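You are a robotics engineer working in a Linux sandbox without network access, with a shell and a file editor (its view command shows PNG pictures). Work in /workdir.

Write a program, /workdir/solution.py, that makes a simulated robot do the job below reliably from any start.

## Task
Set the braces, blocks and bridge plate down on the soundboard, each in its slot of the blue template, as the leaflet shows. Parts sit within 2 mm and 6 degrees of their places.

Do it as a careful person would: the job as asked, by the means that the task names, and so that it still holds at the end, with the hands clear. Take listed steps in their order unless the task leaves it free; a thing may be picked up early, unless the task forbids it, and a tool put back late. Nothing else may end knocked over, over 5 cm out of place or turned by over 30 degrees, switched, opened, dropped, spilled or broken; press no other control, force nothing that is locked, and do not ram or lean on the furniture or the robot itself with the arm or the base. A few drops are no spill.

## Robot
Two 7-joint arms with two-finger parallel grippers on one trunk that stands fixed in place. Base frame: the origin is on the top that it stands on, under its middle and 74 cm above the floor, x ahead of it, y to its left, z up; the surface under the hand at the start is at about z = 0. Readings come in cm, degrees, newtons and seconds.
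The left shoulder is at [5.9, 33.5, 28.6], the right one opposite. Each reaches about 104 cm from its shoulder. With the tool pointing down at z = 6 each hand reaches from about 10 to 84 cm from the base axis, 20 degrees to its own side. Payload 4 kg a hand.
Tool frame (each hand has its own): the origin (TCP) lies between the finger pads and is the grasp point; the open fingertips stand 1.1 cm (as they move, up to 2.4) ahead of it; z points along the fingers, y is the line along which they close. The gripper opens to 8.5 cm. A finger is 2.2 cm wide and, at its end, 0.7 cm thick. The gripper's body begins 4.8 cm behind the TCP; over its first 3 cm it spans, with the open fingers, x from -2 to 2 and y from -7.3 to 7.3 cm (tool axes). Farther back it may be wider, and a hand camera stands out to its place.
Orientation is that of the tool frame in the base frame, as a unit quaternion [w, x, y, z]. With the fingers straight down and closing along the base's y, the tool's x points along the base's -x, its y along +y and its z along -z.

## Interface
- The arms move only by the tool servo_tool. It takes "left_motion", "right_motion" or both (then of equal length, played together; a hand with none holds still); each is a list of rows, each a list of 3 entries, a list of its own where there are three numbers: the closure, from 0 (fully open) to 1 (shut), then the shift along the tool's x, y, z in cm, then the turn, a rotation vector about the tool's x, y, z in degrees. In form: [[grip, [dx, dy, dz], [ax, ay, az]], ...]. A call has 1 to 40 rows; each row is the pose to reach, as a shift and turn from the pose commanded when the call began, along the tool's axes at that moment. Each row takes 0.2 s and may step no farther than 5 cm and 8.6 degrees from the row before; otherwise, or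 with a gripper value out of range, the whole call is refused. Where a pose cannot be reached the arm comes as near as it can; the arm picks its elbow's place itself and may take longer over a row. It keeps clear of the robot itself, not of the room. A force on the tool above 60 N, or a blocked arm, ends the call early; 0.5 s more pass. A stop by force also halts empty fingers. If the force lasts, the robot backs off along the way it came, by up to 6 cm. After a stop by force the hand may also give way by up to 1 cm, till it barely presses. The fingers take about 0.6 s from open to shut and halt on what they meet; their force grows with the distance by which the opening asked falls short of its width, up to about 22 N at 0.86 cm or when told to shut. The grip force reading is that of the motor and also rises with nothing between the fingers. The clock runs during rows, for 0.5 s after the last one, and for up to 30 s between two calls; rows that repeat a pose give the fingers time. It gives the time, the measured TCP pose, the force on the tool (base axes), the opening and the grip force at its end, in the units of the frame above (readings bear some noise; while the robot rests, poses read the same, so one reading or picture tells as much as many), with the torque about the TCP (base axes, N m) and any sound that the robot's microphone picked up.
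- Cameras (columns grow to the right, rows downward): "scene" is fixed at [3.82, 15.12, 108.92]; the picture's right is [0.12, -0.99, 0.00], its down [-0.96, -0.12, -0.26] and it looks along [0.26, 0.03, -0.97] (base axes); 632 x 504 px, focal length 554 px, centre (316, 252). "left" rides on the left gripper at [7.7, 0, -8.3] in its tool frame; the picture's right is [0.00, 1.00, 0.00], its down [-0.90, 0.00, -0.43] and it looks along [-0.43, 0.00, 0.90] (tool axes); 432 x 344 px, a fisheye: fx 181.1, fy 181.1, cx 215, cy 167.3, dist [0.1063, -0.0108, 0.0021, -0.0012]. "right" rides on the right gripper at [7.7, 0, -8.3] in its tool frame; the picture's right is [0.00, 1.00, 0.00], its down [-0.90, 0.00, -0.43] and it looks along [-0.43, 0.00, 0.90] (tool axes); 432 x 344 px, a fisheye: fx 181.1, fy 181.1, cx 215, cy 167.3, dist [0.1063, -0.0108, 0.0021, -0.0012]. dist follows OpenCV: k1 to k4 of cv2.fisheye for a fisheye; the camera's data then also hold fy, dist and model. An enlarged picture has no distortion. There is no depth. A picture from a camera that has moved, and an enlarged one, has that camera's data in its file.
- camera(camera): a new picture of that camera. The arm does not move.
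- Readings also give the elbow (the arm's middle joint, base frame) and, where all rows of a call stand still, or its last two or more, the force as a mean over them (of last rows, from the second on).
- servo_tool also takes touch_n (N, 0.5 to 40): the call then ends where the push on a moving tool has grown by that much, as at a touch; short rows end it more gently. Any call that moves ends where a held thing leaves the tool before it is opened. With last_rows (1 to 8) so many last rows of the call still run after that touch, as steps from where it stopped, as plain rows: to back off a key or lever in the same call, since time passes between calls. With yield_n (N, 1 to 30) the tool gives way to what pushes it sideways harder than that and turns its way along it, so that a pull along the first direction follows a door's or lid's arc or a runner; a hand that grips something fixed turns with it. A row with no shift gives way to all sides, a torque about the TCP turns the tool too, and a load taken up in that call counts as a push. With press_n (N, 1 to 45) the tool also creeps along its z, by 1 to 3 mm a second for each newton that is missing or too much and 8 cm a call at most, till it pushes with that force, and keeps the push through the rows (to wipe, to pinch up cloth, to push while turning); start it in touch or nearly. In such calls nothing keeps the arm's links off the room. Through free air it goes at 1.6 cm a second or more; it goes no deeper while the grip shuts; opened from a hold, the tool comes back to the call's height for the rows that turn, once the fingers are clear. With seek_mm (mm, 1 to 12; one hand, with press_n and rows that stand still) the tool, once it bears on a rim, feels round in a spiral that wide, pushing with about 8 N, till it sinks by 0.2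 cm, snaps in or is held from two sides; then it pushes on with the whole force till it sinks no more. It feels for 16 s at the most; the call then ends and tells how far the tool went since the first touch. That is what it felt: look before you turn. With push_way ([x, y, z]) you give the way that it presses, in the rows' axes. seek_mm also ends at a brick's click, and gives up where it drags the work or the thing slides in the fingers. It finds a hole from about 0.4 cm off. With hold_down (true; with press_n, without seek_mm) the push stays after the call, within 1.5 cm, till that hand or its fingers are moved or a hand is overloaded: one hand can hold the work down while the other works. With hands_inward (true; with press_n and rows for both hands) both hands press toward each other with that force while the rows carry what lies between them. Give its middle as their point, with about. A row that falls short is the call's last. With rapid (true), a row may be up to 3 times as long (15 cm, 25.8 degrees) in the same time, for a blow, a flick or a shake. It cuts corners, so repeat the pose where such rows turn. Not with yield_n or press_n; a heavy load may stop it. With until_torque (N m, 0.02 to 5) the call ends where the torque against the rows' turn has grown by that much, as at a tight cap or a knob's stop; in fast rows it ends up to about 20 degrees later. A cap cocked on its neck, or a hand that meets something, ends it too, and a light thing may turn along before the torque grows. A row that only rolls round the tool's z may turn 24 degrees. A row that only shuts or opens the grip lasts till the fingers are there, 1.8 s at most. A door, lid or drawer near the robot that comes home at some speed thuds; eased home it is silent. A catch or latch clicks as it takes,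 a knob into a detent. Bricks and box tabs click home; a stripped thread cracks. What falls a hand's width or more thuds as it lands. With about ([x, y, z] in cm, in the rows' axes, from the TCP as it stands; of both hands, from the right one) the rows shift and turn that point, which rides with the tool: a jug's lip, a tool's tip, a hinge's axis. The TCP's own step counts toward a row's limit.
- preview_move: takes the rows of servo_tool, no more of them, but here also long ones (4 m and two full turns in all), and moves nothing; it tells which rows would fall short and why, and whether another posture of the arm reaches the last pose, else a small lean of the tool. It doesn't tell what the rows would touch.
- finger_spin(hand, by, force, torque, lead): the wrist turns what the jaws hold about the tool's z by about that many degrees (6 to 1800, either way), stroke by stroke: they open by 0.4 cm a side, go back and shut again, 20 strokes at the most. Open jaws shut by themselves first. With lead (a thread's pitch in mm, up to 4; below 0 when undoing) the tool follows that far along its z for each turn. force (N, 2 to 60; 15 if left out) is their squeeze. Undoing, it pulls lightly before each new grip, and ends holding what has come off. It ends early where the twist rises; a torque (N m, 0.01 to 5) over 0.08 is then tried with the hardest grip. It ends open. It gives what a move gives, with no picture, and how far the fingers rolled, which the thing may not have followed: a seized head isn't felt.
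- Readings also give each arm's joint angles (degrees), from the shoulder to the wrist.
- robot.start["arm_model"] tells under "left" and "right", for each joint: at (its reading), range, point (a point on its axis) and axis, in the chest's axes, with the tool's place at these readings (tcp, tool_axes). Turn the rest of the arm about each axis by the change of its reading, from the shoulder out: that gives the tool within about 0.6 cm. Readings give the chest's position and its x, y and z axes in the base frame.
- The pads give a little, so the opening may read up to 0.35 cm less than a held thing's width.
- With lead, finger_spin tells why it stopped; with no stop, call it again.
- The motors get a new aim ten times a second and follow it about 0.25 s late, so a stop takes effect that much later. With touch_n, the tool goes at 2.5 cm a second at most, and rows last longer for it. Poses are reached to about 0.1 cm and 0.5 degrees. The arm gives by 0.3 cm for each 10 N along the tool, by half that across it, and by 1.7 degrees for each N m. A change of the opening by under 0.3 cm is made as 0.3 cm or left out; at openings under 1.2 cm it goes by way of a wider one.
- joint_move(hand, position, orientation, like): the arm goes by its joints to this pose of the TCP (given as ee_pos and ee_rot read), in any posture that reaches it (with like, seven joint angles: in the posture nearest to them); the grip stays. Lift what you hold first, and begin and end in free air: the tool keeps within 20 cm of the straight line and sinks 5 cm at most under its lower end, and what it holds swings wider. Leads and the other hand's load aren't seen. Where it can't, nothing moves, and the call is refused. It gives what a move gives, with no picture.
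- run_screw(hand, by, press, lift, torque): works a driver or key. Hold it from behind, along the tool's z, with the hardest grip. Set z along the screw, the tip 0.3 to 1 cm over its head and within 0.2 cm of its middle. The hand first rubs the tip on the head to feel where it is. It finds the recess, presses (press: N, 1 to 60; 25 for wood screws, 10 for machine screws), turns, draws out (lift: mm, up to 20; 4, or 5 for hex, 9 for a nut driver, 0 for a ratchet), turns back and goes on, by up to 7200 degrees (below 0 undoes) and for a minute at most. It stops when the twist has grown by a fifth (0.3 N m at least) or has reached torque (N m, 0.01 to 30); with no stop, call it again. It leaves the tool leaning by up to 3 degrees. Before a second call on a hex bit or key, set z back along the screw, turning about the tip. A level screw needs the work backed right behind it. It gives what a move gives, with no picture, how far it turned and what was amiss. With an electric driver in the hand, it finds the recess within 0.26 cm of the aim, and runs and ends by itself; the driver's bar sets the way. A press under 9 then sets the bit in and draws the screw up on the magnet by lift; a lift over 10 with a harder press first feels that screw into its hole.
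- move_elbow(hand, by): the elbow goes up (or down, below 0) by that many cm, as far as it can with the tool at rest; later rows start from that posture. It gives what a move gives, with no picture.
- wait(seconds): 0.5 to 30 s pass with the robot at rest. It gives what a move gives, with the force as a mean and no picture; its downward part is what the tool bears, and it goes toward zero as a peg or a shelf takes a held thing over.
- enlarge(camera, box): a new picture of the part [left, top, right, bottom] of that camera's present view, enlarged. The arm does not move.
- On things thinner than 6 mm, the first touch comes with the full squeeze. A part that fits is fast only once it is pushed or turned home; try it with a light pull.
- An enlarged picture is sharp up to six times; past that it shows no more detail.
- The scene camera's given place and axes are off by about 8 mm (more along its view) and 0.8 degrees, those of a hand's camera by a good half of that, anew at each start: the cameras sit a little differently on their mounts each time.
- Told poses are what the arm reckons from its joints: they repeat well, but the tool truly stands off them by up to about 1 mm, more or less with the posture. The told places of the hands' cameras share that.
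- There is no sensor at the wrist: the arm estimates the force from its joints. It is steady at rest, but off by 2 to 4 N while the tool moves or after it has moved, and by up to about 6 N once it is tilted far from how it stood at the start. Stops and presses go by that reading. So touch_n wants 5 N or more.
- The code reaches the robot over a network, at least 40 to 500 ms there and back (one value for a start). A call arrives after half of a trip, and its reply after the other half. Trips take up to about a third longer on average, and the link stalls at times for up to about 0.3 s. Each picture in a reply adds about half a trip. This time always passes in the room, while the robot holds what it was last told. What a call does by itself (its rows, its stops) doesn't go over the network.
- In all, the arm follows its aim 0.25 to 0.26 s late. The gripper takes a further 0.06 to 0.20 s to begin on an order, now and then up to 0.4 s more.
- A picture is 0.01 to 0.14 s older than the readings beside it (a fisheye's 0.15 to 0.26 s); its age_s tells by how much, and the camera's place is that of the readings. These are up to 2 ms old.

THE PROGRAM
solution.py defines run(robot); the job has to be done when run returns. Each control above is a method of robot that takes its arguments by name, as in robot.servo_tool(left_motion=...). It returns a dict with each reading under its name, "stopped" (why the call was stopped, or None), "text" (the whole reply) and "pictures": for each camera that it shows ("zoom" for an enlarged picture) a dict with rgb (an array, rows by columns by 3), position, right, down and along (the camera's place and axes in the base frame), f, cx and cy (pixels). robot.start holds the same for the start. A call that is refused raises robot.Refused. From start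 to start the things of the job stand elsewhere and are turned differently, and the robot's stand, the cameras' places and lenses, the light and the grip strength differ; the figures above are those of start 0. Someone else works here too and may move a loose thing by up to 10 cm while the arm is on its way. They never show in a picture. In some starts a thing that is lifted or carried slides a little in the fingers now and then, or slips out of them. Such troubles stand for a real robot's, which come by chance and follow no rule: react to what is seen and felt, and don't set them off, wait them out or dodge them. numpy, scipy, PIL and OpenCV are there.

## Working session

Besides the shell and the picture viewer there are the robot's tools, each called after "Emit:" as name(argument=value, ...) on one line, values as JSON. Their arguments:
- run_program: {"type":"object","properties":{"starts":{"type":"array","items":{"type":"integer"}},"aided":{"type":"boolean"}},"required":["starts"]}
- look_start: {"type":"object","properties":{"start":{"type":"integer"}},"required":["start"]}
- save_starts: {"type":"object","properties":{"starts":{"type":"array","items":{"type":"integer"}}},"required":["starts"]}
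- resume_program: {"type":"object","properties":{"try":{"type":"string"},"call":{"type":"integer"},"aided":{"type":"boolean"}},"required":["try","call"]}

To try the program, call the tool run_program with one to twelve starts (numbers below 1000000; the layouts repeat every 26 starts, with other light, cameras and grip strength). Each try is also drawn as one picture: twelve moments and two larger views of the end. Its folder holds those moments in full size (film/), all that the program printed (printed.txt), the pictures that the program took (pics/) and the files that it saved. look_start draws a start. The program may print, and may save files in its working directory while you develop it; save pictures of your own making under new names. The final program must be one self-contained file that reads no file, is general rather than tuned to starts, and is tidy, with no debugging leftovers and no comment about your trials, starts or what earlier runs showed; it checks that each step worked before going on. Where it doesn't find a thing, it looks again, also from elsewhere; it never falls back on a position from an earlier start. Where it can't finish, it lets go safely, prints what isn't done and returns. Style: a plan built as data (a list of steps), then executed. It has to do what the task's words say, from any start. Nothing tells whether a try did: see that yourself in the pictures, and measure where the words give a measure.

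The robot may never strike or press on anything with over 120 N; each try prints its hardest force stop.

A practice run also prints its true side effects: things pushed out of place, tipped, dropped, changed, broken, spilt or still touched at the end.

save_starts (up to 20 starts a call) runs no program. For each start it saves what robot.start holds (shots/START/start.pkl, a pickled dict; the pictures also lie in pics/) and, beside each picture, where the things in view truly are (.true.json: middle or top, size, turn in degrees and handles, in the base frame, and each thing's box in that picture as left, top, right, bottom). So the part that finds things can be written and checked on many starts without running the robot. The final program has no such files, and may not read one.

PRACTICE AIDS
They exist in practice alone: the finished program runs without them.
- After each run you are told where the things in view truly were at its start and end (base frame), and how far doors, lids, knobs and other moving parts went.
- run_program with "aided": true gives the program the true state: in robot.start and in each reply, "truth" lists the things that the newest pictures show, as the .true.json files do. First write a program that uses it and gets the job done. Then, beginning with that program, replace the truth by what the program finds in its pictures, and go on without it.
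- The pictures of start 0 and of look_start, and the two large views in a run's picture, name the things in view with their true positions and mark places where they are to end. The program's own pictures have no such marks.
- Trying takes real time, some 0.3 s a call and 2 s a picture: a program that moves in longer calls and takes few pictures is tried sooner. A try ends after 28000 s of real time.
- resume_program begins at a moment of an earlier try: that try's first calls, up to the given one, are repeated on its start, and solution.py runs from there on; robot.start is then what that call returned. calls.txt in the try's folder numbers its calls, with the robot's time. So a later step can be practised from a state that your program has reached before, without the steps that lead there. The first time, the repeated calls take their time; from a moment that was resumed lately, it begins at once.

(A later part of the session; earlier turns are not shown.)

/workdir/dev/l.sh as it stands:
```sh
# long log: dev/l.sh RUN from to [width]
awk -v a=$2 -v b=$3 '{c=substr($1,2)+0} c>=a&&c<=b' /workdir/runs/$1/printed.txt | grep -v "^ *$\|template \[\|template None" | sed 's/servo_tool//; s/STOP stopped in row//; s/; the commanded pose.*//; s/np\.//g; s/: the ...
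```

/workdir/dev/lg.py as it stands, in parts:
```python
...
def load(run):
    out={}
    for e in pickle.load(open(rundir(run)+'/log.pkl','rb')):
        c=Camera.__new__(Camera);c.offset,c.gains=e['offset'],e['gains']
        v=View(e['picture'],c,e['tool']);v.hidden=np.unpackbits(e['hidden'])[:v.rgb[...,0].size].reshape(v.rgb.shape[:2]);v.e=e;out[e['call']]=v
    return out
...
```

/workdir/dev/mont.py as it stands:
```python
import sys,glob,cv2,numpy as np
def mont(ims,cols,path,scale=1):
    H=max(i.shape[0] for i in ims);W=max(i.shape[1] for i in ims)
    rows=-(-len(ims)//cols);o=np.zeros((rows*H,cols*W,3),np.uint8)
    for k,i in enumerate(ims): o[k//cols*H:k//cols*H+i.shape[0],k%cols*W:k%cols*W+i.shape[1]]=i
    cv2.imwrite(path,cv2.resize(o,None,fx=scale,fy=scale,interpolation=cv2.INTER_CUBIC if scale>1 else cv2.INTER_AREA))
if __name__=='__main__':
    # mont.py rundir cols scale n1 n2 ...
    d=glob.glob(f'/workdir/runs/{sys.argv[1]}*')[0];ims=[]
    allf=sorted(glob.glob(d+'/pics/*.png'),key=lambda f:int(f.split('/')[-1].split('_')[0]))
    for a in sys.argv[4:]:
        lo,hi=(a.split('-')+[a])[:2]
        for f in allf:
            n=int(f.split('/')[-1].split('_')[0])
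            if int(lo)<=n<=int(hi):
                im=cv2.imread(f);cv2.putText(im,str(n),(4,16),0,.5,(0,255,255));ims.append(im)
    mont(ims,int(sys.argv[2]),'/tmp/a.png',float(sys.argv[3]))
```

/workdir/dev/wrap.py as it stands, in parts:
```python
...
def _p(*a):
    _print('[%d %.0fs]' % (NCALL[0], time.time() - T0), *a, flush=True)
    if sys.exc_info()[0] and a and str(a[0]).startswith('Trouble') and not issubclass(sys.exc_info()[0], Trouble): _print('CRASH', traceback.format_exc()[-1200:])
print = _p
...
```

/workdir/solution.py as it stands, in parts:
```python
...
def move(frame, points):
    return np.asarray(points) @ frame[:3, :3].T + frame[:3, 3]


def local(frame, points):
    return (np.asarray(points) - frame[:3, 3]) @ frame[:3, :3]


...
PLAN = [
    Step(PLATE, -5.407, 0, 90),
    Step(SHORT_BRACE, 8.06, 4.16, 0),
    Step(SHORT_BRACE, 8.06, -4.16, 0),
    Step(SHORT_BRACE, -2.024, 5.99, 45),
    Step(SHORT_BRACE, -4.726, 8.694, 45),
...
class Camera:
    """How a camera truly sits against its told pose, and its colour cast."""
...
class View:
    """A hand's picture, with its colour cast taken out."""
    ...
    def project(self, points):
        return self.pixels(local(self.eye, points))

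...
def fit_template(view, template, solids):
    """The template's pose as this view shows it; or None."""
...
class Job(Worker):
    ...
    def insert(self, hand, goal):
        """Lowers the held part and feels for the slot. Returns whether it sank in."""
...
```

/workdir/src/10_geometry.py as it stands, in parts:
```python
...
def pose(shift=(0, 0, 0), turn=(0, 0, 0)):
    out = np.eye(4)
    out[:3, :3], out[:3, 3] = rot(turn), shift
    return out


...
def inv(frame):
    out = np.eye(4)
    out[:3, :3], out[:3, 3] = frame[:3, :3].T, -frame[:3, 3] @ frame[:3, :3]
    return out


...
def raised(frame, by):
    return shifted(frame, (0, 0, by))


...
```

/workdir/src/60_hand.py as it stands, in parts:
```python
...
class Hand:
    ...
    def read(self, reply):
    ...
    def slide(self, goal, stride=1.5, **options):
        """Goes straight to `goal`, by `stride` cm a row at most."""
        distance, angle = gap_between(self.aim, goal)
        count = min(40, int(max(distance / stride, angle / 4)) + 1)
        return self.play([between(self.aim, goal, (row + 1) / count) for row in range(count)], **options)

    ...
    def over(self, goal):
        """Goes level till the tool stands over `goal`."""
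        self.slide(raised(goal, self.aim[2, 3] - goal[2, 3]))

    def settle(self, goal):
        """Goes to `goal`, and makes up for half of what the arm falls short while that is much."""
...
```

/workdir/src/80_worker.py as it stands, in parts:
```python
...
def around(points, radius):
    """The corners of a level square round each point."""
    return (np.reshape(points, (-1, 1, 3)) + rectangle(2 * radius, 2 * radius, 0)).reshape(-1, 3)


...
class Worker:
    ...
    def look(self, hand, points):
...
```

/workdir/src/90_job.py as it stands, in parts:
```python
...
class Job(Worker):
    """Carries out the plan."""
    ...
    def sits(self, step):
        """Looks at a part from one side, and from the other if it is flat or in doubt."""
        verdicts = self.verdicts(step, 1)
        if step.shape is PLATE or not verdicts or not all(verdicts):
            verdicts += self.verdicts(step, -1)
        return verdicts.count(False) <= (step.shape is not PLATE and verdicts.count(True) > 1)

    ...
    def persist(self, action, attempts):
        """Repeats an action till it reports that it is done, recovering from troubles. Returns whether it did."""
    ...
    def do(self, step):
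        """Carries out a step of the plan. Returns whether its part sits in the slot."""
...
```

```bash
cd /workdir; cat src/70_*; cat dev/wrap.py; cat dev/build.sh dev/devbuild.sh
```

```text
# ---------------------------------------------------------------- choosing a grasp

SWIVELS = (0, 30, -30, 60, -60, 90, -90)
PITCHES = (0, 12, -12, 22, -22, 32, 42, 52, 62, 68)
ROLLS = (0, 12, -12, 22, -22, 30, -30)
PLAYS = ((1.4, 0.3), (1.0, 0.15), (0.7, 0))  # how much wider than a part the fingers open, with that gap outside


def tool_turn(yaw, pitch=0, roll=0):
    """Fingers down, the camera on the side facing away from `yaw`; with pitch above 0 it is on top."""
    return flat(0, 0, 0, yaw) @ POINTING_DOWN @ pose(turn=(0, pitch, 0)) @ pose(turn=(roll, 0, 0))


@dataclass(eq=False)
class Grasp:
    tool: np.ndarray     # in the part's frame, as the fingers close
    holding: np.ndarray  # the same once it is lifted: slanting pads tip the part till it lies flat on them
    width: float
    cost: float = 0
    exact: bool = False  # by the sides and without tipping it: good enough to go straight to the slot


def finger_pose(turn, width, height, shift):
    """The tool's pose that has the fingertips at that height, closing along y at x = shift."""
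    tip = tip_reach(width)
    tips = move(turn, [(x * PAD_WIDTH / 2, y * width / 2, tip) for x in (-1, 1) for y in (-1, 1)])
    bearing = move(turn, (-np.clip(2 * turn[2, 0], -0.7, 0.7), 0, tip))
    return shifted(turn, (shift - bearing[0], -bearing[1], height - tips[:, 2].min()))


@functools.cache
def grasps_of(stance):
    """The ways to take a part in that stance, the plainest first."""
    shape, (length, width, height) = stance.shape, stance.size
    farthest = np.abs(shape.corners[-4:, 0]).min() - (0.4 if shape.pale else 1.2)
    shifts = [0] + [way * shift for shift in ((0.5,) if length < 5.5 else (1.5, 3, 5, 7.5)) if shift <= farthest
                    for way in (1, -1)]
    tip_height = shape.tip_height if stance.standing else max(0.12, height / 2 - 0.7)
    ways = [(0, width, tip_height, shift, abs(shift) / 2) for shift in shifts]
    if length < FULL_OPENING - 2:
        ends = stance.frame[1, 3] - 0.3 * np.sign(stance.frame[1, 3]) if shape.pale else 0
        ways += [(90, length, 0.12 if shape.pale else tip_height, ends + shift, 3 + abs(shift))
                 for shift in ((0, 0.65, -0.65) if stance.standing else (0,))]
    grasps = []
    for (across, span, low, shift, cost), yaw, pitch, roll in itertools.product(ways, (0, 180), PITCHES, ROLLS):
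        if roll and (across or not stance.standing):
            continue
        tool, holding = (inv(stance.frame) @ flat(0, 0, 0, across)
                         @ finger_pose(tool_turn(yaw, pitch, slant), span, tips, shift)
                         for slant, tips in ((roll, low - span / 2 * np.sin(np.radians(abs(roll)))), (0, low)))
        end = local(holding, (np.sign(move(holding, LENS)[0]) * length / 2, 0, 0.5))
        end_unseen = not across and unit(end - LENS) @ LENS_AXIS < np.cos(np.radians(48))
        cost += abs(pitch) / (10 if pitch > 0 else 6) + abs(roll) / 3 + 2 * end_unseen
        grasps.append(Grasp(tool, holding, span, cost, stance.standing and not (across or roll)))
    return sorted(grasps, key=lambda grasp: grasp.cost)


@dataclass
class Reach:
    """How a hand gets down to a part: from `hover`, in the posture `angles`, with that opening."""
    part: Part
    tool: np.ndarray
    hover: np.ndarray
    angles: np.ndarray
    opening: float

    @property
    def awkward(self):
        return abs(self.angles[0]) > BACKWARD


def plain_first(ways):
    """Yields reaches or transfers in their order, but those with an arm turned to the back last."""
    awkward = []
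    for way in ways:
        if way.awkward:
            awkward.append(way)
        else:
            yield way
    yield from awkward


def plan_approach(room, hand, part, tool, hover, opening):
    """How the arm gets straight from `hover` to `tool`, clear of the furniture; or None."""
    def reach(swivel):
        near = hand.chain.posture(tool, swivel)
        far = None if near is None else hand.chain.follow(hover, near)
        if far is None or hand.chain.slack(far) < 2:
            return None
        body = hand.chain.body([near, (near + far) / 2, far], hand_shape(round(opening, 1)))
        return Reach(part, tool, hover, far, opening) if room.gap_to_furniture(body.reshape(-1, 4)) > 0 else None

    return next(plain_first(filter(None, map(reach, SWIVELS))), None)


def plan_reach(room, hand, part, holding, width, drop=0):
    """How the hand can take or leave the part where it is given, if need be `drop` higher; or None."""
    tool = part.frame @ holding
    tool = raised(tool, np.clip(0.1 - lowest(placed(tool, hand_shape(round(width, 1)))), 0, drop))
    for play, gap in PLAYS:
        spheres = placed(tool, hand_shape(round(width + play + 2 * gap, 1)))
        if room.gap_to_things(spheres, skip=part) > 0 and room.gap_to_furniture(spheres) > 0:
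            rise = HOVER_FLOOR - lowest(placed(tool, loaded_hand(width + play, part.shape, inv(holding))))
            return plan_approach(room, hand, part, tool, raised(tool, rise), width + play)
    return None


@dataclass
class Transfer:
    """A part's way from where it is to its slot, to another place, or into the other hand."""
    hand: Hand
    grasp: Grasp
    pick: Reach
    put: Reach
    to_slot: bool = False
    relay: "Transfer" = None  # its further way in the other hand

    @property
    def awkward(self):
        return self.pick.awkward or self.put.awkward

    def is_free(self, room):
        riding = loaded_hand(self.grasp.width, self.pick.part.shape, inv(self.grasp.holding))
        return (room.route(self.hand, self.pick.angles, self.put.angles, riding) is not None
                and (self.relay is None or self.relay.is_free(room)))


def offers(hands, grasps):
    """Pairs of hand and grasp in tiers of equal merit, the best first."""
    pairs = sorted(((grasp.cost + 2.5 * rank, hand, grasp) for rank, hand in enumerate(hands) for grasp in grasps),
                   key=lambda pair: pair[0])
    return [[pair[1:] for pair in tier] for _, tier in itertools.groupby(pairs, key=lambda pair: pair[0])]


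def is_ready(part):
    """Whether a part stands level on the table, or the plate on its rest, so that its height is known."""
    heights = (0, REST_SIZE[2]) if part.shape is PLATE else (0,)
    return part.stance.standing and part.foot[2, 2] > 0.9999 and np.isclose(part.foot[2, 3], heights).any()


def seatings(room, hands, part, seat):
    """Yields, in tiers of equal merit, each hand and grasp that can put the part into the seat, and how."""
    seat = raised(seat, max(0, SLOT_DEPTH + 0.1 - part.shape.tip_height))  # as deep as the fingertips let it
    ends = [Part(standing(part.shape), seat @ turn) for turn in (pose(), HALF_TURN)[:1 + part.shape.reversible]]
    for tier in offers(hands, [grasp for grasp in grasps_of(standing(part.shape)) if grasp.exact]):
        yield [(hand, grasp, put) for (hand, grasp), end in itertools.product(tier, ends)
               if (put := plan_reach(room.without(part), hand, end, grasp.holding, grasp.width))]


def plan_setting(room, hands, part, seat):
    """Yields the transfers that take the part straight to its seat, the best first."""
    for tier in seatings(room, hands, part, seat) if is_ready(part) and not part.unclear else []:
        transfers = [Transfer(hand, grasp, pick, put, to_slot=True) for hand, grasp, put in tier
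                     if (pick := plan_reach(room, hand, part, grasp.tool, grasp.width))]
        yield from sorted(transfers, key=lambda way: abs(way.pick.angles - way.put.angles).max()
                          + abs(way.pick.angles - way.hand.angles).max() / 2)


def free_places(room, size, near):
    """Yields poses on bare table at which a thing of that size would stand clear, the roomy and near ones first."""
    spots, end = room.bare_spots(), (size[0] / 2, 0, 0)
    spots = spots[np.argsort(np.linalg.norm(spots - near, axis=1))][:250]
    for (gap, furniture_gap), spot, yaw in itertools.product(((2.4, 6), (1.0, 4)), spots, range(0, 360, 30)):
        spheres = placed(flat(*spot, yaw), beads(end, np.negative(end), gap + size[1] / 2, 1.0))
        if room.is_bare(spheres) and room.gap_to_boxes(spheres) > 0 and room.gap_to_furniture(spheres) > furniture_gap:
            yield flat(*spot, yaw)


def plan_puts(room, hand, part, stances, holding, width, places):
    """Yields the ways to leave a held part at one of the places, in those of the stances that the grasp allows."""
    for stance in stances:
        if (stance.frame @ holding)[2, 2] < -0.3:
            ends = (replace(part, stance=stance, foot=place) for place in places)
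            yield from filter(None, (plan_reach(room, hand, end, holding, width, drop=0.3) for end in ends))


def plan_righting(room, hand, part, grasp, places):
    """How the hand can leave the part at one of the places with that grasp, standing or nearer to it; or None."""
    puts = plan_puts(room.without(part), hand, part, [part.stance.righted], grasp.holding, grasp.width, places)
    return next(puts, None)


def meetings(giver, giving, taking):
    """Yields poses of a part in the air at which the hands that have these two grasps lean to their own sides."""
    ways = giving.holding[:3, 2], taking.holding[:3, 2]
    up, left = -unit(ways[0] + ways[1]), unit(ways[1] - ways[0]) * np.sign(giver.chain.shoulder[1])
    level = inv(from_axes((giving.holding[:3, 3] + taking.holding[:3, 3]) / 2, [np.cross(left, up), left, up]))
    for z, x, y, yaw in itertools.product((13, 19), (30, 23, 37), (8, -8), (0, 25, -25)):
        yield flat(x, y, z, yaw) @ level


def plan_handover(room, giver, giving, pick, places):
    """The transfer in which the other hand takes a fallen part over and rights it at one of the places; or None."""
    def apart(taking):
        shapes = [[placed(grasp.holding @ pose((0, 0, -back)), hand_shape(round(grasp.width + 1, 1)))
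                   for back in (0, 0.7, 1.5, 3)] for grasp in (giving, taking)]
        return all(gaps_to_spheres(np.vstack(a), b[0]).min() > 0.3 for a, b in (shapes, shapes[::-1]))

    def reach(hand, grasp, part):
        tool = part.frame @ grasp.holding
        hover = tool @ pose((0, 0, -9))
        spheres = placed(tool, loaded_hand(grasp.width, part.shape, inv(grasp.holding)))
        return lowest(spheres) > HOVER_FLOOR and plan_approach(room, hand, part, tool, hover, grasp.width + 1)

    taker, part = room.other(giver), pick.part
    for taking in itertools.islice(filter(apart, grasps_of(part.stance.righted)[:150]), 4):
        put = plan_righting(room, taker, part, taking, places)
        for frame in meetings(giver, giving, taking) if put else []:
            aloft = replace(part, stance=standing(part.shape), foot=frame)
            if (give := reach(giver, giving, aloft)) and (take := reach(taker, taking, aloft)):
                return Transfer(giver, giving, pick, give, relay=Transfer(taker, taking, take, put))
    return None


def plan_moves(room, hands, part, places):
    """Yields the transfers that take the part to one of the places, and right it if it has fallen."""
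    places = list(itertools.islice(places, 60))
    picks = ((hand, grasp, pick) for hand, grasp in itertools.chain(*offers(hands, grasps_of(part.stance)))
             if (pick := plan_reach(room, hand, part, grasp.tool, grasp.width)))
    for hand, grasp, pick in itertools.islice(picks, 40):
        if put := plan_righting(room, hand, part, grasp, places):
            yield Transfer(hand, grasp, pick, put)
        elif not part.stance.standing and (handover := plan_handover(room, hand, grasp, pick, places)):
            yield handover


def plan_staging(room, hands, part, seat):
    """Yields the transfers that stand the part at a free place from which it can go to the seat."""
    def leads_on(place):
        return any(plan_reach(others, hand, Part(standing(part.shape), place), grasp.tool, grasp.width)
                   for hand, grasp, _ in onward)

    others = room.without(part)
    onward = list(itertools.islice(itertools.chain.from_iterable(seatings(room, hands, part, seat)), 6))
    places = free_places(others, part.shape.size, (part.middle + seat[:3, 3]) / 2)
    return plan_moves(room, hands, part, filter(leads_on, places)) if onward else []


def plan_drag(room, hand, part, away):
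    """How the shut fingertips get onto a part, and the shift to where most grasps would fit; or None."""
    def choice(shift):
        moved = replace(part, foot=shifted(part.foot, shift))
        edges = as_spheres(move(raised(moved.frame, 0.2), part.shape.edge_points))
        if others.gap_to_boxes(edges) < 0:
            return 0
        fitting = sum(bool(plan_reach(others, hand, others.rested(moved), grasp.tool, grasp.width)) for grasp in grasps)
        return fitting * (3 + shift @ away) / (10 + np.linalg.norm(shift))

    others, grasps = room.without(part), grasps_of(part.stance)[:60:3] + grasps_of(part.stance)[60::40]
    shift = max((move(flat(0, 0, 0, way), (far, 0, 0)) for far in (1, 1.8, 3) for way in range(0, 360, 30)),
                key=choice)
    on_top = (inv(part.stance.frame) @ finger_pose(tool_turn(yaw, pitch), 0, part.stance.size[2] + 0.3, 0)
              for pitch in (0, 22, -22, 42, 62) for yaw in (0, 180, 90, 270))
    reach = next(filter(None, (plan_reach(room, hand, part, tool, 0) for tool in on_top)), None)
    return (reach, shift) if reach and choice(shift) else None


def gap_of(part, other):
    """How far the other part is from the middle of this one."""
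    return gaps_to_box(as_spheres(part.middle), other.foot, other.stance.size)[0]


def lies_on(other, part):
    reach = other.foot[:3, 0] * other.stance.size[0] / 2
    touching = gaps_to_box(beads(other.middle - reach, other.middle + reach, 0, 0.3), part.foot,
                           part.stance.size + (0, 0, 5)).min() < 0
    return touching and other.middle[2] > part.middle[2] - 0.1 and other.shape is not WIDE_BRACE


def plan_clearing(room, hands, other, part):
    """Yields the transfers that take the other part well away from this one."""
    places = free_places(room.without(other), other.shape.size, other.middle)
    return plan_moves(room, hands, other, (place for place in places
                                           if gap_of(part, Part(standing(other.shape), place)) > 10))


# ======== development wrapper
import pickle, time, traceback, os, sys
np.set_printoptions(precision=2, suppress=True, linewidth=220)
LOG = []; ANG = []; T0 = time.time(); NCALL = [0]
def _wrap(cls, name, after=None, before=None):
    old = getattr(cls, name) if not isinstance(cls, dict) else cls[name]
    def new(*a, **k):
        if before: before(*a, **k)
        r = old(*a, **k)
        if after: after(r, *a, **k)
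        return r
    if isinstance(cls, dict): cls[name] = new
    else: setattr(cls, name, new)
_print = print
def _p(*a):
    _print('[%d %.0fs]' % (NCALL[0], time.time() - T0), *a, flush=True)
    if sys.exc_info()[0] and a and str(a[0]).startswith('Trouble') and not issubclass(sys.exc_info()[0], Trouble): _print('CRASH', traceback.format_exc()[-1200:])
print = _p
def _d(f): return '%s %.1f' % (f[:3, 3], heading(f[:2, 0]))
def _pd(p): return '%s%s %s' % (p.shape.name, '' if p.stance.standing else ' FALLEN%d' % stances_of(p.shape).index(p.stance), _d(p.foot))
def _e(a, b):
    e = inv(a) @ b
    return '%s mm %s deg' % (np.round(e[:3, 3] * 10, 1), np.round(turn_of(e), 2))
def _pack(p): return (p.shape.name, p.frame, stances_of(p.shape).index(p.stance), p.foot, p.facing_known)
class _Robot:
    def __init__(self, r): self.r, self.start, self.Refused, self.last = r, r.start, r.Refused, r.start
    def __getattr__(self, n):
        def f(**k):
            NCALL[0] += 1
            try:
                self.last = out = getattr(self.r, n)(**k)
            except self.Refused as e:
                NCALL[0] -= 1
                _p('REFUSED', n, e, k.get('hand'), np.array(k.get('like', 0)), 'from', np.array(self.last.get(k.get('hand', 'left') + '_joint angles', 0)))
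                raise
            ANG.append((NCALL[0], n, {a: out.get(a) for a in ('left_joint angles', 'right_joint angles', 'left_elbow', 'right_elbow', 'stopped')}, k.get('like'), k.get('hand')))
            if out.get('stopped') or 'seek_mm' in k: _p('   ', n, {a: b for a, b in k.items() if 'motion' not in a and a not in ('like', 'orientation', 'push_way', 'position')}, 'STOP', str(out.get('stopped'))[:90])
            return out
        return f
def _look(v, self, hand, points):
    v.call = NCALL[0]
    LOG.append(dict(call=NCALL[0], hand=hand.name, picture=v.picture, tool=hand.tool, opening=hand.opening, hidden=np.packbits(v.hidden), offset=hand.camera.offset, gains=hand.camera.gains,
                    template=self.room.template, load=hand.load and hand.load.shape.name, held=hand.held, truth=hand.robot.last.get('truth'), rests=self.room.rests, angles=hand.angles,
                    loose=[_pack(p) for p in self.room.loose], seated=[PLAN.index(s) for s in self.room.seated]))
_wrap(Worker, 'look', _look)
_wrap(Worker, 'calibrate', lambda r, s, h, t: _p('calibrated', h.name, h in s.able, h.camera.offset[:3, 3], turn_of(h.camera.offset), _d(s.room.template), len(s.room.loose)))
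_wrap(Worker, 'find_facing', lambda r, s, p: _p('facing', _pd(p), 'UNCLEAR' if p.unclear else ''))
_wrap(Worker, 'examine', lambda r, s, spot, e: _p('   examined', spot[:2], len(s.room.loose), [float(k) for k in s.missing()]))
_wrap(Worker, 'discover', lambda r, s, p, d: r and SNAPS and _p('   discovered', _pd(r), '%.2f' % p.match(r)))
_B = [None]
_wrap(Worker, 'confirm', lambda r, s, v, p: _p('   again', _e(_B[0], p.foot)), lambda s, v, p: _B.__setitem__(0, p.foot))
_wrap(Job, 'take', lambda r, s, h, p, g: _p('   took w=%.2f' % h.opening), lambda s, h, p, g: _p('take', _pd(p), h.name, 'cost %.1f' % g.cost, 'lean', np.round(np.degrees(np.arcsin((p.stance.frame @ g.tool)[:2, 2]))), 'x %.1f' % g.tool[0, 3], 'open %.1f' % h.asked))
_wrap(Job, 'set_down', None, lambda s, h, r: _p('set down', _pd(r.part)))
_wrap(Job, 'judge', lambda r, s, v, st: len(st) > 1 and _p('   overview', ''.join('?' if x is None else '+' if x else '-' for x in r)))
_wrap(Job, 'verdicts', lambda r, *a: _p('   seated?', r))
def _snap(job, step):
    room = job.room
    SNAPS[NCALL[0]] = dict(step=PLAN.index(step), template=room.template, rests=room.rests, bare=room.bare.copy(), able=[h.name for h in job.able],
        loose=[_pack(p) for p in room.loose], seated=[PLAN.index(s) for s in room.seated],
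        hands={h.name: (h.camera.offset, h.asked, h.aim) for h in job.hands})
    _p('STEP', PLAN.index(step), step.shape.name, len(room.loose))
SNAPS = {}
_wrap(Job, 'do', None, _snap)
_wrap(globals(), 'fit_held', lambda r, v, f, *a: _p('   held', None if r is None else _e(f, r)))

_wrap(Job, 'insert', lambda r, s, h, g: _p('   insert', r, _e(g, h.tool), 'dz %.1f' % (10 * (h.tool[2, 3] - g[2, 3])), h.force))
_wrap(Trouble, '__init__', lambda r, s, why, near=None: near is not None and _p('   near', near))
_run = run
RESUME = None
def _restore(job, sn):
    room = job.room; SH = {s.shape.name: s.shape for s in PLAN}
    for h in job.hands:
        h.camera.offset, h.asked, h.aim = sn['hands'][h.name]
    room.template, room.rests, room.bare = sn['template'], sn['rests'], sn['bare']
    room.walls = Walls([h.overview for h in job.hands], room.template)
    job.able = [h for h in job.hands if h.name in sn['able']]
    room.loose = [Part(stances_of(SH[n])[k], foot, known) for n, f, k, foot, known in sn['loose']]
    room.seated = {PLAN[k]: Part(standing(PLAN[k].shape), room.template @ PLAN[k].seat) for k in sn['seated']}
def _resumed(robot):
    d, call = RESUME
    first, snaps = pickle.load(open(d + '/snaps.pkl', 'rb')); sn = snaps[call]; now = robot.start
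    robot.start = first; job = Job(robot); NCALL[0] = call
    for h in job.hands: h.read(now)
    _restore(job, sn)
    return job, sn['step']
def _rest(job, k):
    job.persist(job.work, 40)
    job.persist(job.withdraw, 4)
def run(robot):
    robot = _Robot(robot)
    import signal
    def _alarm(*a): raise KeyboardInterrupt('WATCHDOG')
    signal.signal(signal.SIGALRM, _alarm); signal.alarm(1500)
    try:
        _rest(*_resumed(robot)) if RESUME else _run(robot)
    except BaseException:
        _p('CRASH', traceback.format_exc()[-1500:])
    finally:
        pickle.dump(LOG, open('log.pkl', 'wb')); pickle.dump(ANG, open('ang.pkl', 'wb')); pickle.dump((robot.start, SNAPS), open('snaps.pkl', 'wb')); _p('end')
        _print('\n'.join([' '] * 1500))
_wrap(Job, 'hand_over', None, lambda s, g, give, r: _p('hand over at', give.tool[:3, 3], 'taker cost %.1f w %.1f' % (r.grasp.cost, r.grasp.width)))
_wrap(Hand, 'grip', lambda r, h, p, w: r or _p('   grip missed: %.2f for %.2f' % (h.opening, w)))
_wrap(Worker, 'stir', lambda r, s, spot: _p('stir', spot, r))
_wrap(Job, 'feel', lambda r, s, h, p, q: _p('   felt %.2f' % r))
_wrap(Worker, 'rub', None, lambda s, h, r, sh: _p('rub', h.name, r.tool[:3, 3], sh[-1]))
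cd /workdir; cat src/[0-9]*.py > solution.py
cd /workdir; cat src/[0-9]*.py dev/wrap.py $@ > solution.py; python3 -c "import solution"
```

```bash
cd /workdir; sh dev/l.sh 036_start28 330 400 170; grep -c Trouble runs/036_start28/printed.txt; grep Trouble runs/036_start28/printed.txt | cut -c1-140; grep -l -E "CRASH|blocked" runs/036*/printed.txt
```

```text
[333 286s]    held [-0.1 -0.   0. ] mm [-0.    0.    0.01] deg
[339 289s]      {'touch_n': 5}  5 (left hand)
[339 289s]    insert True [-0.1 -0.5  0.3] mm [0.15 0.21 0.  ] deg dz -0.2 [ 0.6 -1.1  1.5]
[345 293s]    seated? [None]
[345 293s]    seated? []
[345 293s] STEP 7 wide cross brace 7
[349 296s]    again [-0.5  1.6  0. ] mm [0.   0.   0.17] deg
[349 296s] facing wide cross brace [24.74 62.13  0.  ] 0.1 
[351 298s] take wide cross brace [24.74 62.13  0.  ] 0.1 left cost 2.2 lean [-22.   0.] x 0.3 open 1.9
[353 299s]    again [ 0.5 -0.8  0. ] mm [ 0.    0.   -0.24] deg
[358 302s]    again [-0.2 -0.2  0. ] mm [0.   0.   0.03] deg
[365 305s]    took w=0.89
[371 310s]    held [0.  0.2 0. ] mm [-0.   -0.   -0.09] deg
[377 313s]      {'touch_n': 5}  2 (left hand)
[378 314s]      {'touch_n': 7}  5 (left hand)
[379 316s]      {'press_n': 6, 'seek_mm': 2}  1 (left hand): it sank and bears again, or is held from two sides; the comm
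[379 316s]    insert True [-5.5  1.5 -1.4] mm [-0.11 -0.5   0.13] deg dz -0.8 [ 2.5  0.6 -0.4]
[387 320s]    seated? [True_, False_]
[393 325s]    seated? [False_, False_]
[396 328s]    examined [19.18 25.4 ] 6 [23.8]
[396 328s] Trouble: the wide cross brace does not sit in its slot.
[400 331s]    overview +?+++++
9
[396 328s] Trouble: the wide cross brace does not sit in its slot.
[485 398s] Trouble: the wide cross brace does not sit in its slot.
[568 458s] Trouble: the wide cross brace cannot be lined up with its slot.
[624 516s] Trouble: the wide cross brace does not go into its slot.
[681 581s] Trouble: the wide cross brace does not go into its slot.
[683 587s] Trouble: the wide cross brace slipped out of the fingers.
[795 681s] Trouble: the wide cross brace does not sit in its slot.
[864 744s] Trouble: the wide cross brace does not go into its slot.
[930 792s] Trouble: the wide cross brace does not sit in its slot.
```

```bash
cd /workdir; ls runs/036_start28 | head -20; ls runs/036_start28/film; python3 dev/lg.py 036_start28 3 0.8 371 381-393; sh dev/l.sh 036_start28 455 490 170 | head -30
```

```text
ang.pkl
calls.txt
film
film.png
log.pkl
pics
printed.txt
snaps.pkl
solution.py
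00_0s.png
01_53s.png
02_107s.png
03_176s.png
04_282s.png
05_432s.png
06_699s.png
07_868s.png
08_1069s.png
09_1326s.png
10_1633s.png
11_1976s.png
[460 379s]    held [0.6 0.1 0. ] mm [ 0.   -0.    0.01] deg
[466 383s]      {'touch_n': 5}  3 (left hand)
[467 384s]      {'touch_n': 7}  4 (left hand)
[468 386s]      {'press_n': 6, 'seek_mm': 2}  1 (left hand): it sank and bears again, or is held from two sides; the comm
[468 386s]    insert True [-3.5  0.9 -0.1] mm [ 0.54 -1.57 -0.82] deg dz -1.2 [3.6 0.8 2.2]
[476 390s]    seated? [True_, False_]
[482 396s]    seated? [False_, False_]
[485 398s]    examined [19.18 25.4 ] 6 [23.8]
[485 398s] Trouble: the wide cross brace does not sit in its slot.
[488 400s]    overview +?+++++
```

View /tmp/a.png

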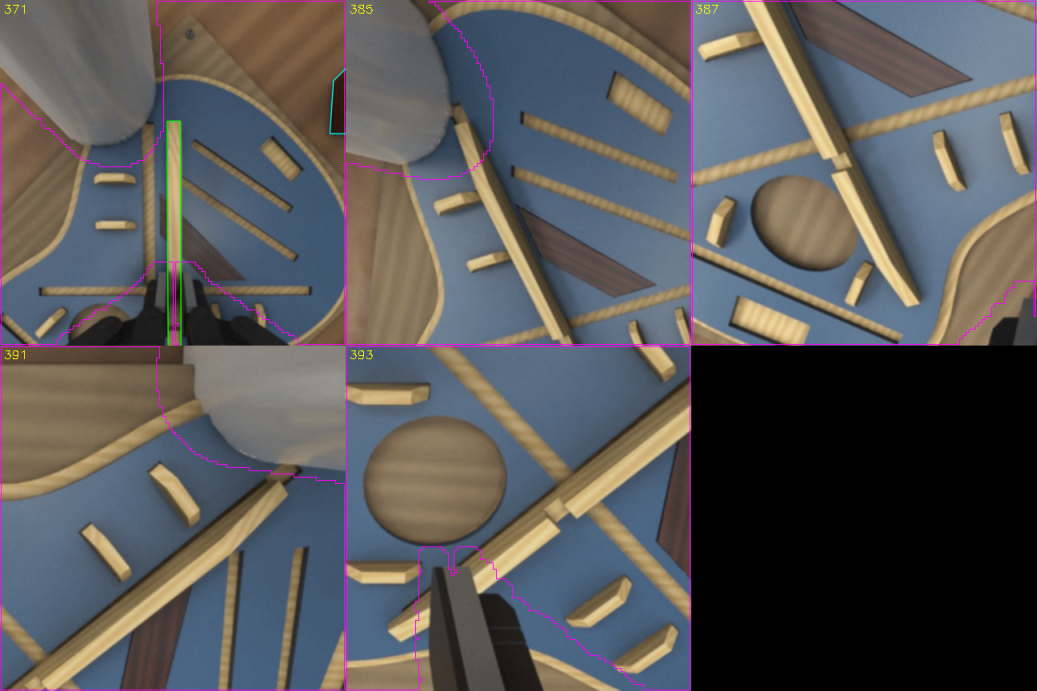

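```bash
cd /workdir; ls shots | tr '\n' ' '; python3 - <<'E'
import pickle, json, glob, numpy as np
np.set_printoptions(precision=3, suppress=True, linewidth=200)
first, snaps = pickle.load(open('runs/036_start28/snaps.pkl','rb'))
print(first['chest position'], first['chest axes'])
m=first['arm_model']['left']; print(np.array(m['point'])[:2], np.array(m['axis'])[:2])
for t in first['truth'][:60]:
    if any(k in t.get('name','') for k in ('template','soundboard','board','wide','cross')): print({k:v for k,v in t.items() if k!='box'})
print(snaps[345]['template'], list(snaps))
E
ls runs | grep -E "start(2|28|54)$"; cat /tmp/x6.py
```

```text
0 1 10 11 12 13 14 15 16 17 18 19 2 20 21 22 23 24 25 3 4 5 6 7 8 9 [0.01, -0.0, 28.58] [[1.0, 0.0, 0.0], [0.0, 1.0, 0.0], [0.0, 0.0, 1.0]]
[[  6.    33.   -12.83]
 [  5.46  33.05   0.  ]] [[ 0.     0.    -1.   ]
 [-0.996  0.088  0.   ]]
{'name': 'wide cross brace', 'centre': [24.7, 62.0, 0.8], 'size': [23.8, 0.9, 1.5], 'yaw': 0.0, 'tilt': 0, 'foot_top_z': [0.0, 1.5]}
{'name': 'slim cross brace', 'centre': [-12.8, 44.8, 0.8], 'size': [23.8, 0.7, 1.5], 'yaw': -90.0, 'tilt': 0, 'foot_top_z': [0.0, 1.5]}
[[-0.001  1.     0.    20.773]
 [-1.    -0.001  0.    23.802]
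 [ 0.     0.     1.     1.85 ]
 [ 0.     0.     0.     1.   ]] [46, 89, 124, 157, 193, 225, 285, 345, 406, 494, 590, 646, 695, 805, 884, 940]
010_start2
016_start2
017_start2
025_start2
036_start28
RESUME=('/workdir/runs/026_start16',314)
def _rest(job,k):
    job.persist(lambda: job.do(PLAN[k]), 6)
    job.persist(job.withdraw, 4)
```

```bash
cd /workdir; cat dev/offline.py; cat > /tmp/c1.py <<'E'
import sys; sys.path.insert(0,'/workdir'); sys.path.insert(0,'/workdir/dev')
import pickle, numpy as np, cv2
from solution import *
L=pickle.load(open('/workdir/runs/036_start28/log.pkl','rb'))
first,_=pickle.load(open('/workdir/runs/036_start28/snaps.pkl','rb'))
ims=[]
for e in L:
    if e['call'] in (371,385,391,460):
        cam=Camera(first['pictures'][e['hand']]); cam.offset=e['offset']
        v=View(e['picture'],cam,e['tool'])
        T=fit_template(v,e['template'],[]); T=e['template'] if T is None else T
        # rectified view of the plane z = top, template frame
        xs,ys=np.meshgrid(np.arange(8,13,0.0125),np.arange(36,31,-0.0125))
        P=np.dstack([xs,ys,np.full(xs.shape,1.85)])
        P=move(T,local(e['template'],P.reshape(-1,3)))
        px=v.project(P).reshape(xs.shape+(2,)).astype(np.float32)
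        im=cv2.remap(v.picture['rgb'],px[...,0],px[...,1],cv2.INTER_CUBIC)
        def to(p): return np.c_[(p[:,0]-8)/0.0125,(36-p[:,1])/0.0125].round().astype(np.int32)
        cv2.polylines(im,[to(move(e['template'],PLAN[7].rim))],True,(255,0,0),1)
        a=np.radians(np.arange(0,360,3)); cv2.polylines(im,[to(np.c_[6+4.6*np.cos(a),33+4.6*np.sin(a)])],True,(0,255,0),1)
        ims.append(im)
cv2.imwrite('/tmp/a.png',np.hstack(ims)[...,::-1])
E
timeout 100 python3 /tmp/c1.py
```

```text
import pickle,sys,time,glob
sys.path.insert(0,'/workdir');sys.path.insert(0,'/workdir/dev')
exec(''.join(open(f).read() for f in sorted(glob.glob('/workdir/src/[0-9]*.py'))))
np.set_printoptions(precision=1,suppress=True,linewidth=220)
TR=pickle.load(open('/workdir/dev/truth.pkl','rb'))
SH={s.shape.name:s.shape for s in PLAN}
class R: pass
def part_of(t):
    sh=SH[t['name']];return Part(standing(sh),flat(*t['centre'][:2],.8*(sh is PLATE),t['yaw']+(90 if sh in(TAIL_BLOCK,NECK_BLOCK,PLATE) and t['size'][0]<t['size'][1] else 0)),True)
def make(s):
    r=R();r.start=pickle.load(open(f'/workdir/shots/{s}/start.pkl','rb'))
    j=Job(r)
    for h in j.hands: h.angles=PARKING.copy();j.able.append(h)
    T=j.room.template
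    c={2:(20.7,23.85),4:(35.7,28.85)}.get(s,(35.74,-1.23) if T[1,3]>-6 else (35.74,-11.23))
    j.room.template=flat(*c,1.85,-90);j.room.walls=Walls([h.overview for h in j.hands],j.room.template)
    j.room.loose=[part_of(t) for t in TR[s] if t['name'] in SH]
    j.room.rests=[shifted(p.frame,(0,0,-.8)) for p in j.room.loose if p.shape is PLATE]
    u=local(j.room.template,TABLE_GRID)
    j.room.bare=(u[...,0]<5)&(u[...,1]>-45)&(TABLE_GRID[...,0]>-5)&(j.room.walls.gaps(np.c_[TABLE_GRID.reshape(-1,3),np.zeros(TABLE_GRID.size//3)]).reshape(u.shape[:2])>0.6)
    return j
def describe(g):
    z=g.tool[:3,2];return f'cost{g.cost:.1f} lean({np.degrees(np.arcsin(z[0])):.0f},{np.degrees(np.arcsin(z[1])):.0f}) x{g.tool[0,3]+2.4*z[0]:.1f} w{g.width:.1f}'
def snap(run,call):
    d=sorted(glob.glob(f'/workdir/runs/{run}*'))[0]
    first,snaps=pickle.load(open(d+'/snaps.pkl','rb'));sn=snaps[max(c for c in snaps if c<=call)]
    r=R();r.start=first;job=Job(r);room=job.room
    for h in job.hands:
        h.camera.offset,h.asked,h.aim=sn['hands'][h.name][:3];h.angles=PARKING.copy()
    room.template,room.rests,room.bare=sn['template'],sn['rests'],sn['bare']
    room.walls=Walls([h.overview for h in job.hands],room.template)
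    job.able=[h for h in job.hands if h.name in sn['able']]
    room.loose=[Part(stances_of(SH[n])[k],foot,known) for n,f,k,foot,known in sn['loose']]
    room.seated={PLAN[k]:Part(standing(PLAN[k].shape),room.template@PLAN[k].seat) for k in sn['seated']}
    return job,PLAN[sn['step']]Traceback (most recent call last):
  File "/tmp/c1.py", line 11, in <module>
    T=fit_template(v,e['template'],[]); T=e['template'] if T is None else T
  File "/workdir/solution.py", line 985, in fit_template
    x, hidden = np.zeros(4), grown(view.hidden | view.cover(solids), 5)
                                   ~~~~~~~~~~~~^~~~~~~~~~~~~~~~~~~~
TypeError: unsupported operand type(s) for |: 'NoneType' and 'int'
```

View /tmp/a.png

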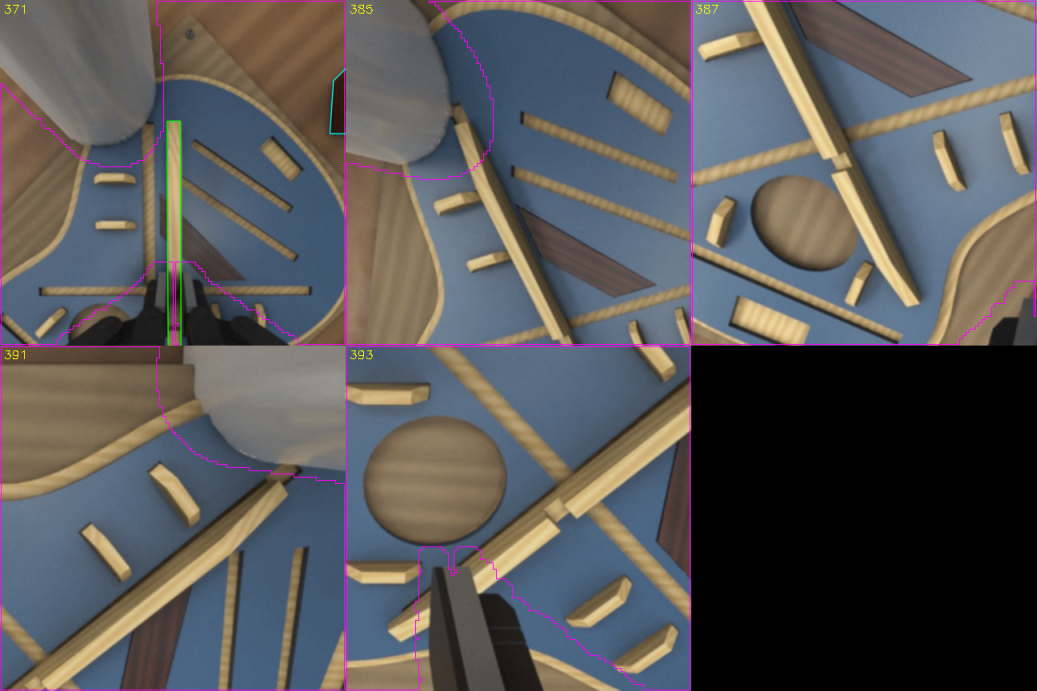

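```bash
cd /workdir; sed -i "s/^        T=fit_template/        v.hidden=np.unpackbits(e['hidden'])[:v.picture['rgb'].shape[0]*v.picture['rgb'].shape[1]].reshape(v.picture['rgb'].shape[:2]); T=fit_template/" /tmp/c1.py; timeout 100 python3 /tmp/c1.py
```

```text
(no output)
```

View /tmp/a.png

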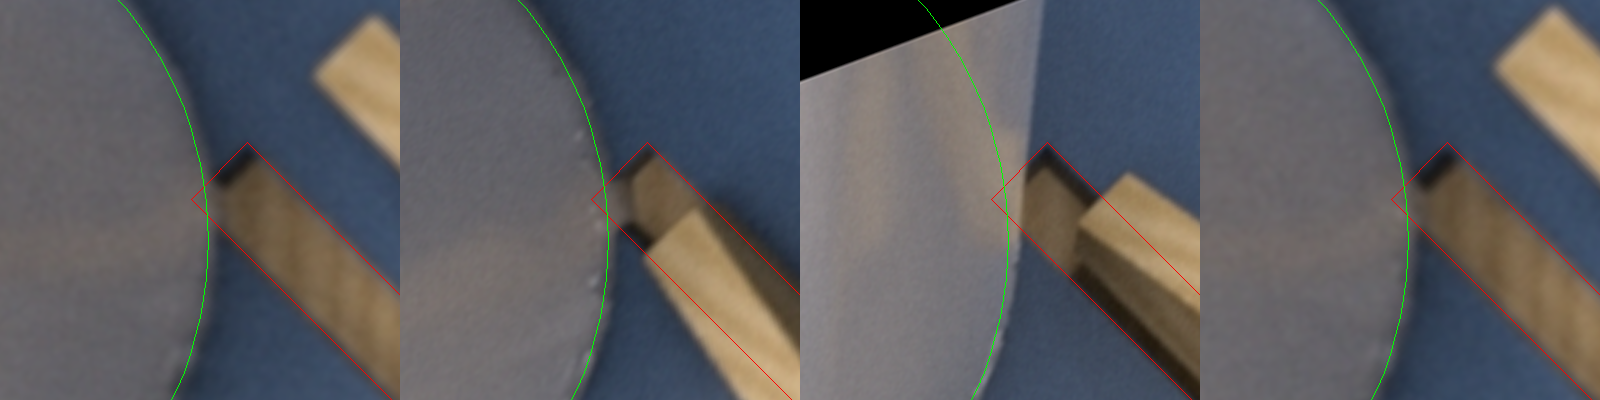

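```bash
cd /workdir; cat > /tmp/x7.py <<'E'
RESUME=('/workdir/runs/036_start28',345)
def _ins(self, hand, goal):
    def tool(dx, dy, dz, dip, yaw=0):
        return goal @ hand.held @ pose((11.9+dx, dy, dz), (0, dip, yaw)) @ pose((-11.9,0,0)) @ inv(hand.held)
    def rep(tag, t):
        hand.read(hand.robot.wait(seconds=0.5))
        fr=hand.tool @ hand.held; e=inv(goal@hand.held)@fr
        _p(tag, 'ends', move(e,[(-11.9,0,0),(11.9,0,0)]).ravel()*10, 'F', hand.force @ (goal@hand.held)[:3,:3], 'T', np.array(hand.robot.last['left_wrist_torque']))
    hand.slide(raised(hand.aim,1)); hand.over(tool(0.5,0,1,9)); hand.slide(tool(0.5,0,1,9)); hand.settle(tool(-0.1,0,0.8,9)); rep('a',0)
    hand.slide(tool(-0.1,0,0.03,9),stride=0.2); rep('b',0)
    hand.slide(tool(0.15,0,0.03,9),stride=0.1); rep('c',0)
    for dip in (6,4,3,2,1,0,-1):
        hand.slide(tool(0.15,0,0.0,dip),stride=0.1); rep('dip %g'%dip,0)
        if dip in (2,-1):
            self.look(hand, around(move(goal@hand.held,(-10,0,0)),4))
            _p([ (t['centre'],t['yaw'],t['tilt'],t['foot_top_z']) for t in hand.robot.last['truth'] if 'wide' in t['name']])
    return True
Job.insert=_ins
def _chk(self, hand, step, reach): self.sits(step)
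Job.check=_chk
def _rest(job,k):
    job.persist(lambda: job.do(PLAN[k]), 1)
    job.persist(job.withdraw, 4)
E
sh dev/devbuild.sh /tmp/x7.py
```

```text
(no output)
```

Emit:
resume_program(try="036_start28", call=345, aided=true)

```text
start 28: the program ran to its end; ended at 761 s after 73 calls; force stops 0; side effects: none; picture: runs/037_start28/film.png
truly, at the start (base frame, cm): wide cross brace middle [24.7, 62.0, 0.8], turned 0.0 degrees; slim cross brace middle [-12.8, 44.8, 0.8], turned -90.0 degrees; transverse bar middle [28.0, 54.6, 0.9], turned 9.0 degrees; long tone bar middle [27.9, 59.4, 0.7], turned -3.0 degrees; short tone bar middle [4.2, 65.8, 0.7], turned -3.0 degrees; short brace middle [10.9, 72.8, 0.7], turned 175.0 degrees; short brace middle [34.9, 67.2, 0.7], turned 161.0 degrees; short brace middle [4.3, 48.2, 0.7], turned -175.0 degrees; short brace middle [27.7, 48.6, 0.7], turned -104.0 degrees; short brace middle [0.8, 44.2, 0.7], turned -45.0 degrees; short brace middle [25.4, 74.6, 0.7], turned 13.0 degrees; neck block middle [21.7, 48.0, 2.5], turned 43.0 degrees; tail block middle [4.6, 71.4, 2.5], turned 154.0 degrees; bridge plate middle [22.3, 66.9, 1.1], turned -81.0 degrees; base plate middle [28.9, -6.4, 2.2], turned -90.0 degrees; bar magnet middle [22.4, -6.4, 1.8], turned -90.0 degrees
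truly, at the end (base frame, cm): wide cross brace middle [19.2, 25.3, 2.6], turned -46.0 degrees; slim cross brace middle [-12.8, 44.8, 0.8], turned -90.0 degrees; transverse bar middle [28.0, 54.6, 0.9], turned 9.0 degrees; long tone bar middle [27.9, 59.4, 0.7], turned -3.0 degrees; short tone bar middle [4.2, 65.8, 0.7], turned -3.0 degrees; short brace middle [14.7, 25.9, 2.1], turned -135.0 degrees; short brace middle [29.4, 28.5, 2.1], turned 135.0 degrees; short brace middle [26.7, 25.8, 2.1], turned -45.0 degrees; short brace middle [24.9, 15.7, 2.1], turned 90.0 degrees; short brace middle [16.6, 15.7, 2.1], turned 90.0 degrees; short brace middle [12.1, 28.5, 2.1], turned 45.0 degrees; neck block middle [21.7, 48.0, 2.5], turned 43.0 degrees; tail block middle [4.6, 71.4, 2.5], turned 154.0 degrees; bridge plate middle [20.8, 29.2, 1.7], turned -90.0 degrees
```

```bash
cd /workdir; grep -v '^ *$' runs/037_start28/printed.txt | cut -c1-200 | tail -28; python3 dev/lg.py 037_start28 3 0.8 375-415
```

```text
[345 216s] STEP 7 wide cross brace 7
[349 219s]    again [-0.3  1.4  0. ] mm [0.   0.   0.07] deg
[349 219s] facing wide cross brace [24.76 62.11  0.  ] 0.0 
[351 220s] take wide cross brace [24.76 62.11  0.  ] 0.0 left cost 2.2 lean [-22.   0.] x 0.3 open 1.9
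[353 221s]    again [ 0.2 -0.8  0. ] mm [ 0.    0.   -0.04] deg
[358 223s]    again [-0.3  0.4  0. ] mm [0.   0.   0.16] deg
[366 226s]    took w=0.89
[372 229s]    held [ 0.4 -0.   0. ] mm [-0. -0. -0.] deg
[380 233s] a ends [-116.34    0.33   45.13  118.73    0.13    7.93] F [6.71 6.02 2.6 ] T [-0.02  0.48 -0.42]
[382 234s] b ends [-116.83   -0.66   38.9   118.46    0.31    3.08] F [4.38 4.11 8.5 ] T [-0.55  0.24 -0.18]
[384 234s] c ends [-116.22   -0.96   38.32  118.97   -0.02    1.9 ] F [1.69 4.81 5.9 ] T [-0.45  0.23 -0.15]
[386 236s] dip 6 ends [-112.7    -1.35   24.56  124.25   -0.01    2.33] F [5.58 5.03 3.8 ] T [-0.71  0.05 -0.15]
[388 237s] dip 4 ends [-111.04   -0.91   17.28  126.62    0.34    4.64] F [10.04  3.69  9.6 ] T [-0.66  0.08 -0.16]
[390 237s] dip 3 ends [-118.06   -1.81   12.65  119.62    0.45    0.46] F [3.46 5.31 1.7 ] T [-0.32  0.53  0.05]
[392 238s] dip 2 ends [-118.08   -2.05    8.93  119.77    0.3     0.85] F [3.6  5.03 3.8 ] T [-0.4   0.41 -0.04]
[394 239s] [([19.2, 25.3, 2.7], -46.0, 2, [1.8, 3.6])]
[396 240s] dip 1 ends [-117.94   -1.98    5.14  120.03    0.23    2.12] F [3.1  6.09 8.2 ] T [-0.25  0.41 -0.14]
[398 241s] dip 0 ends [-117.86   -1.84    3.39  120.13    0.16    3.61] F [ 5.58  4.61 15.  ] T [-0.13  0.54 -0.11]
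[400 242s] dip -1 ends [-117.65   -1.63    0.83  120.29    0.16    5.5 ] F [ 5.15  4.6  18.4 ] T [-0.12  0.55 -0.11]
[402 243s] [([19.1, 25.3, 2.6], -46.0, 2, [1.8, 3.4])]
[410 246s]    seated? [np.False_, np.False_]
[416 251s]    seated? [np.False_, np.False_]
[418 253s] end
```

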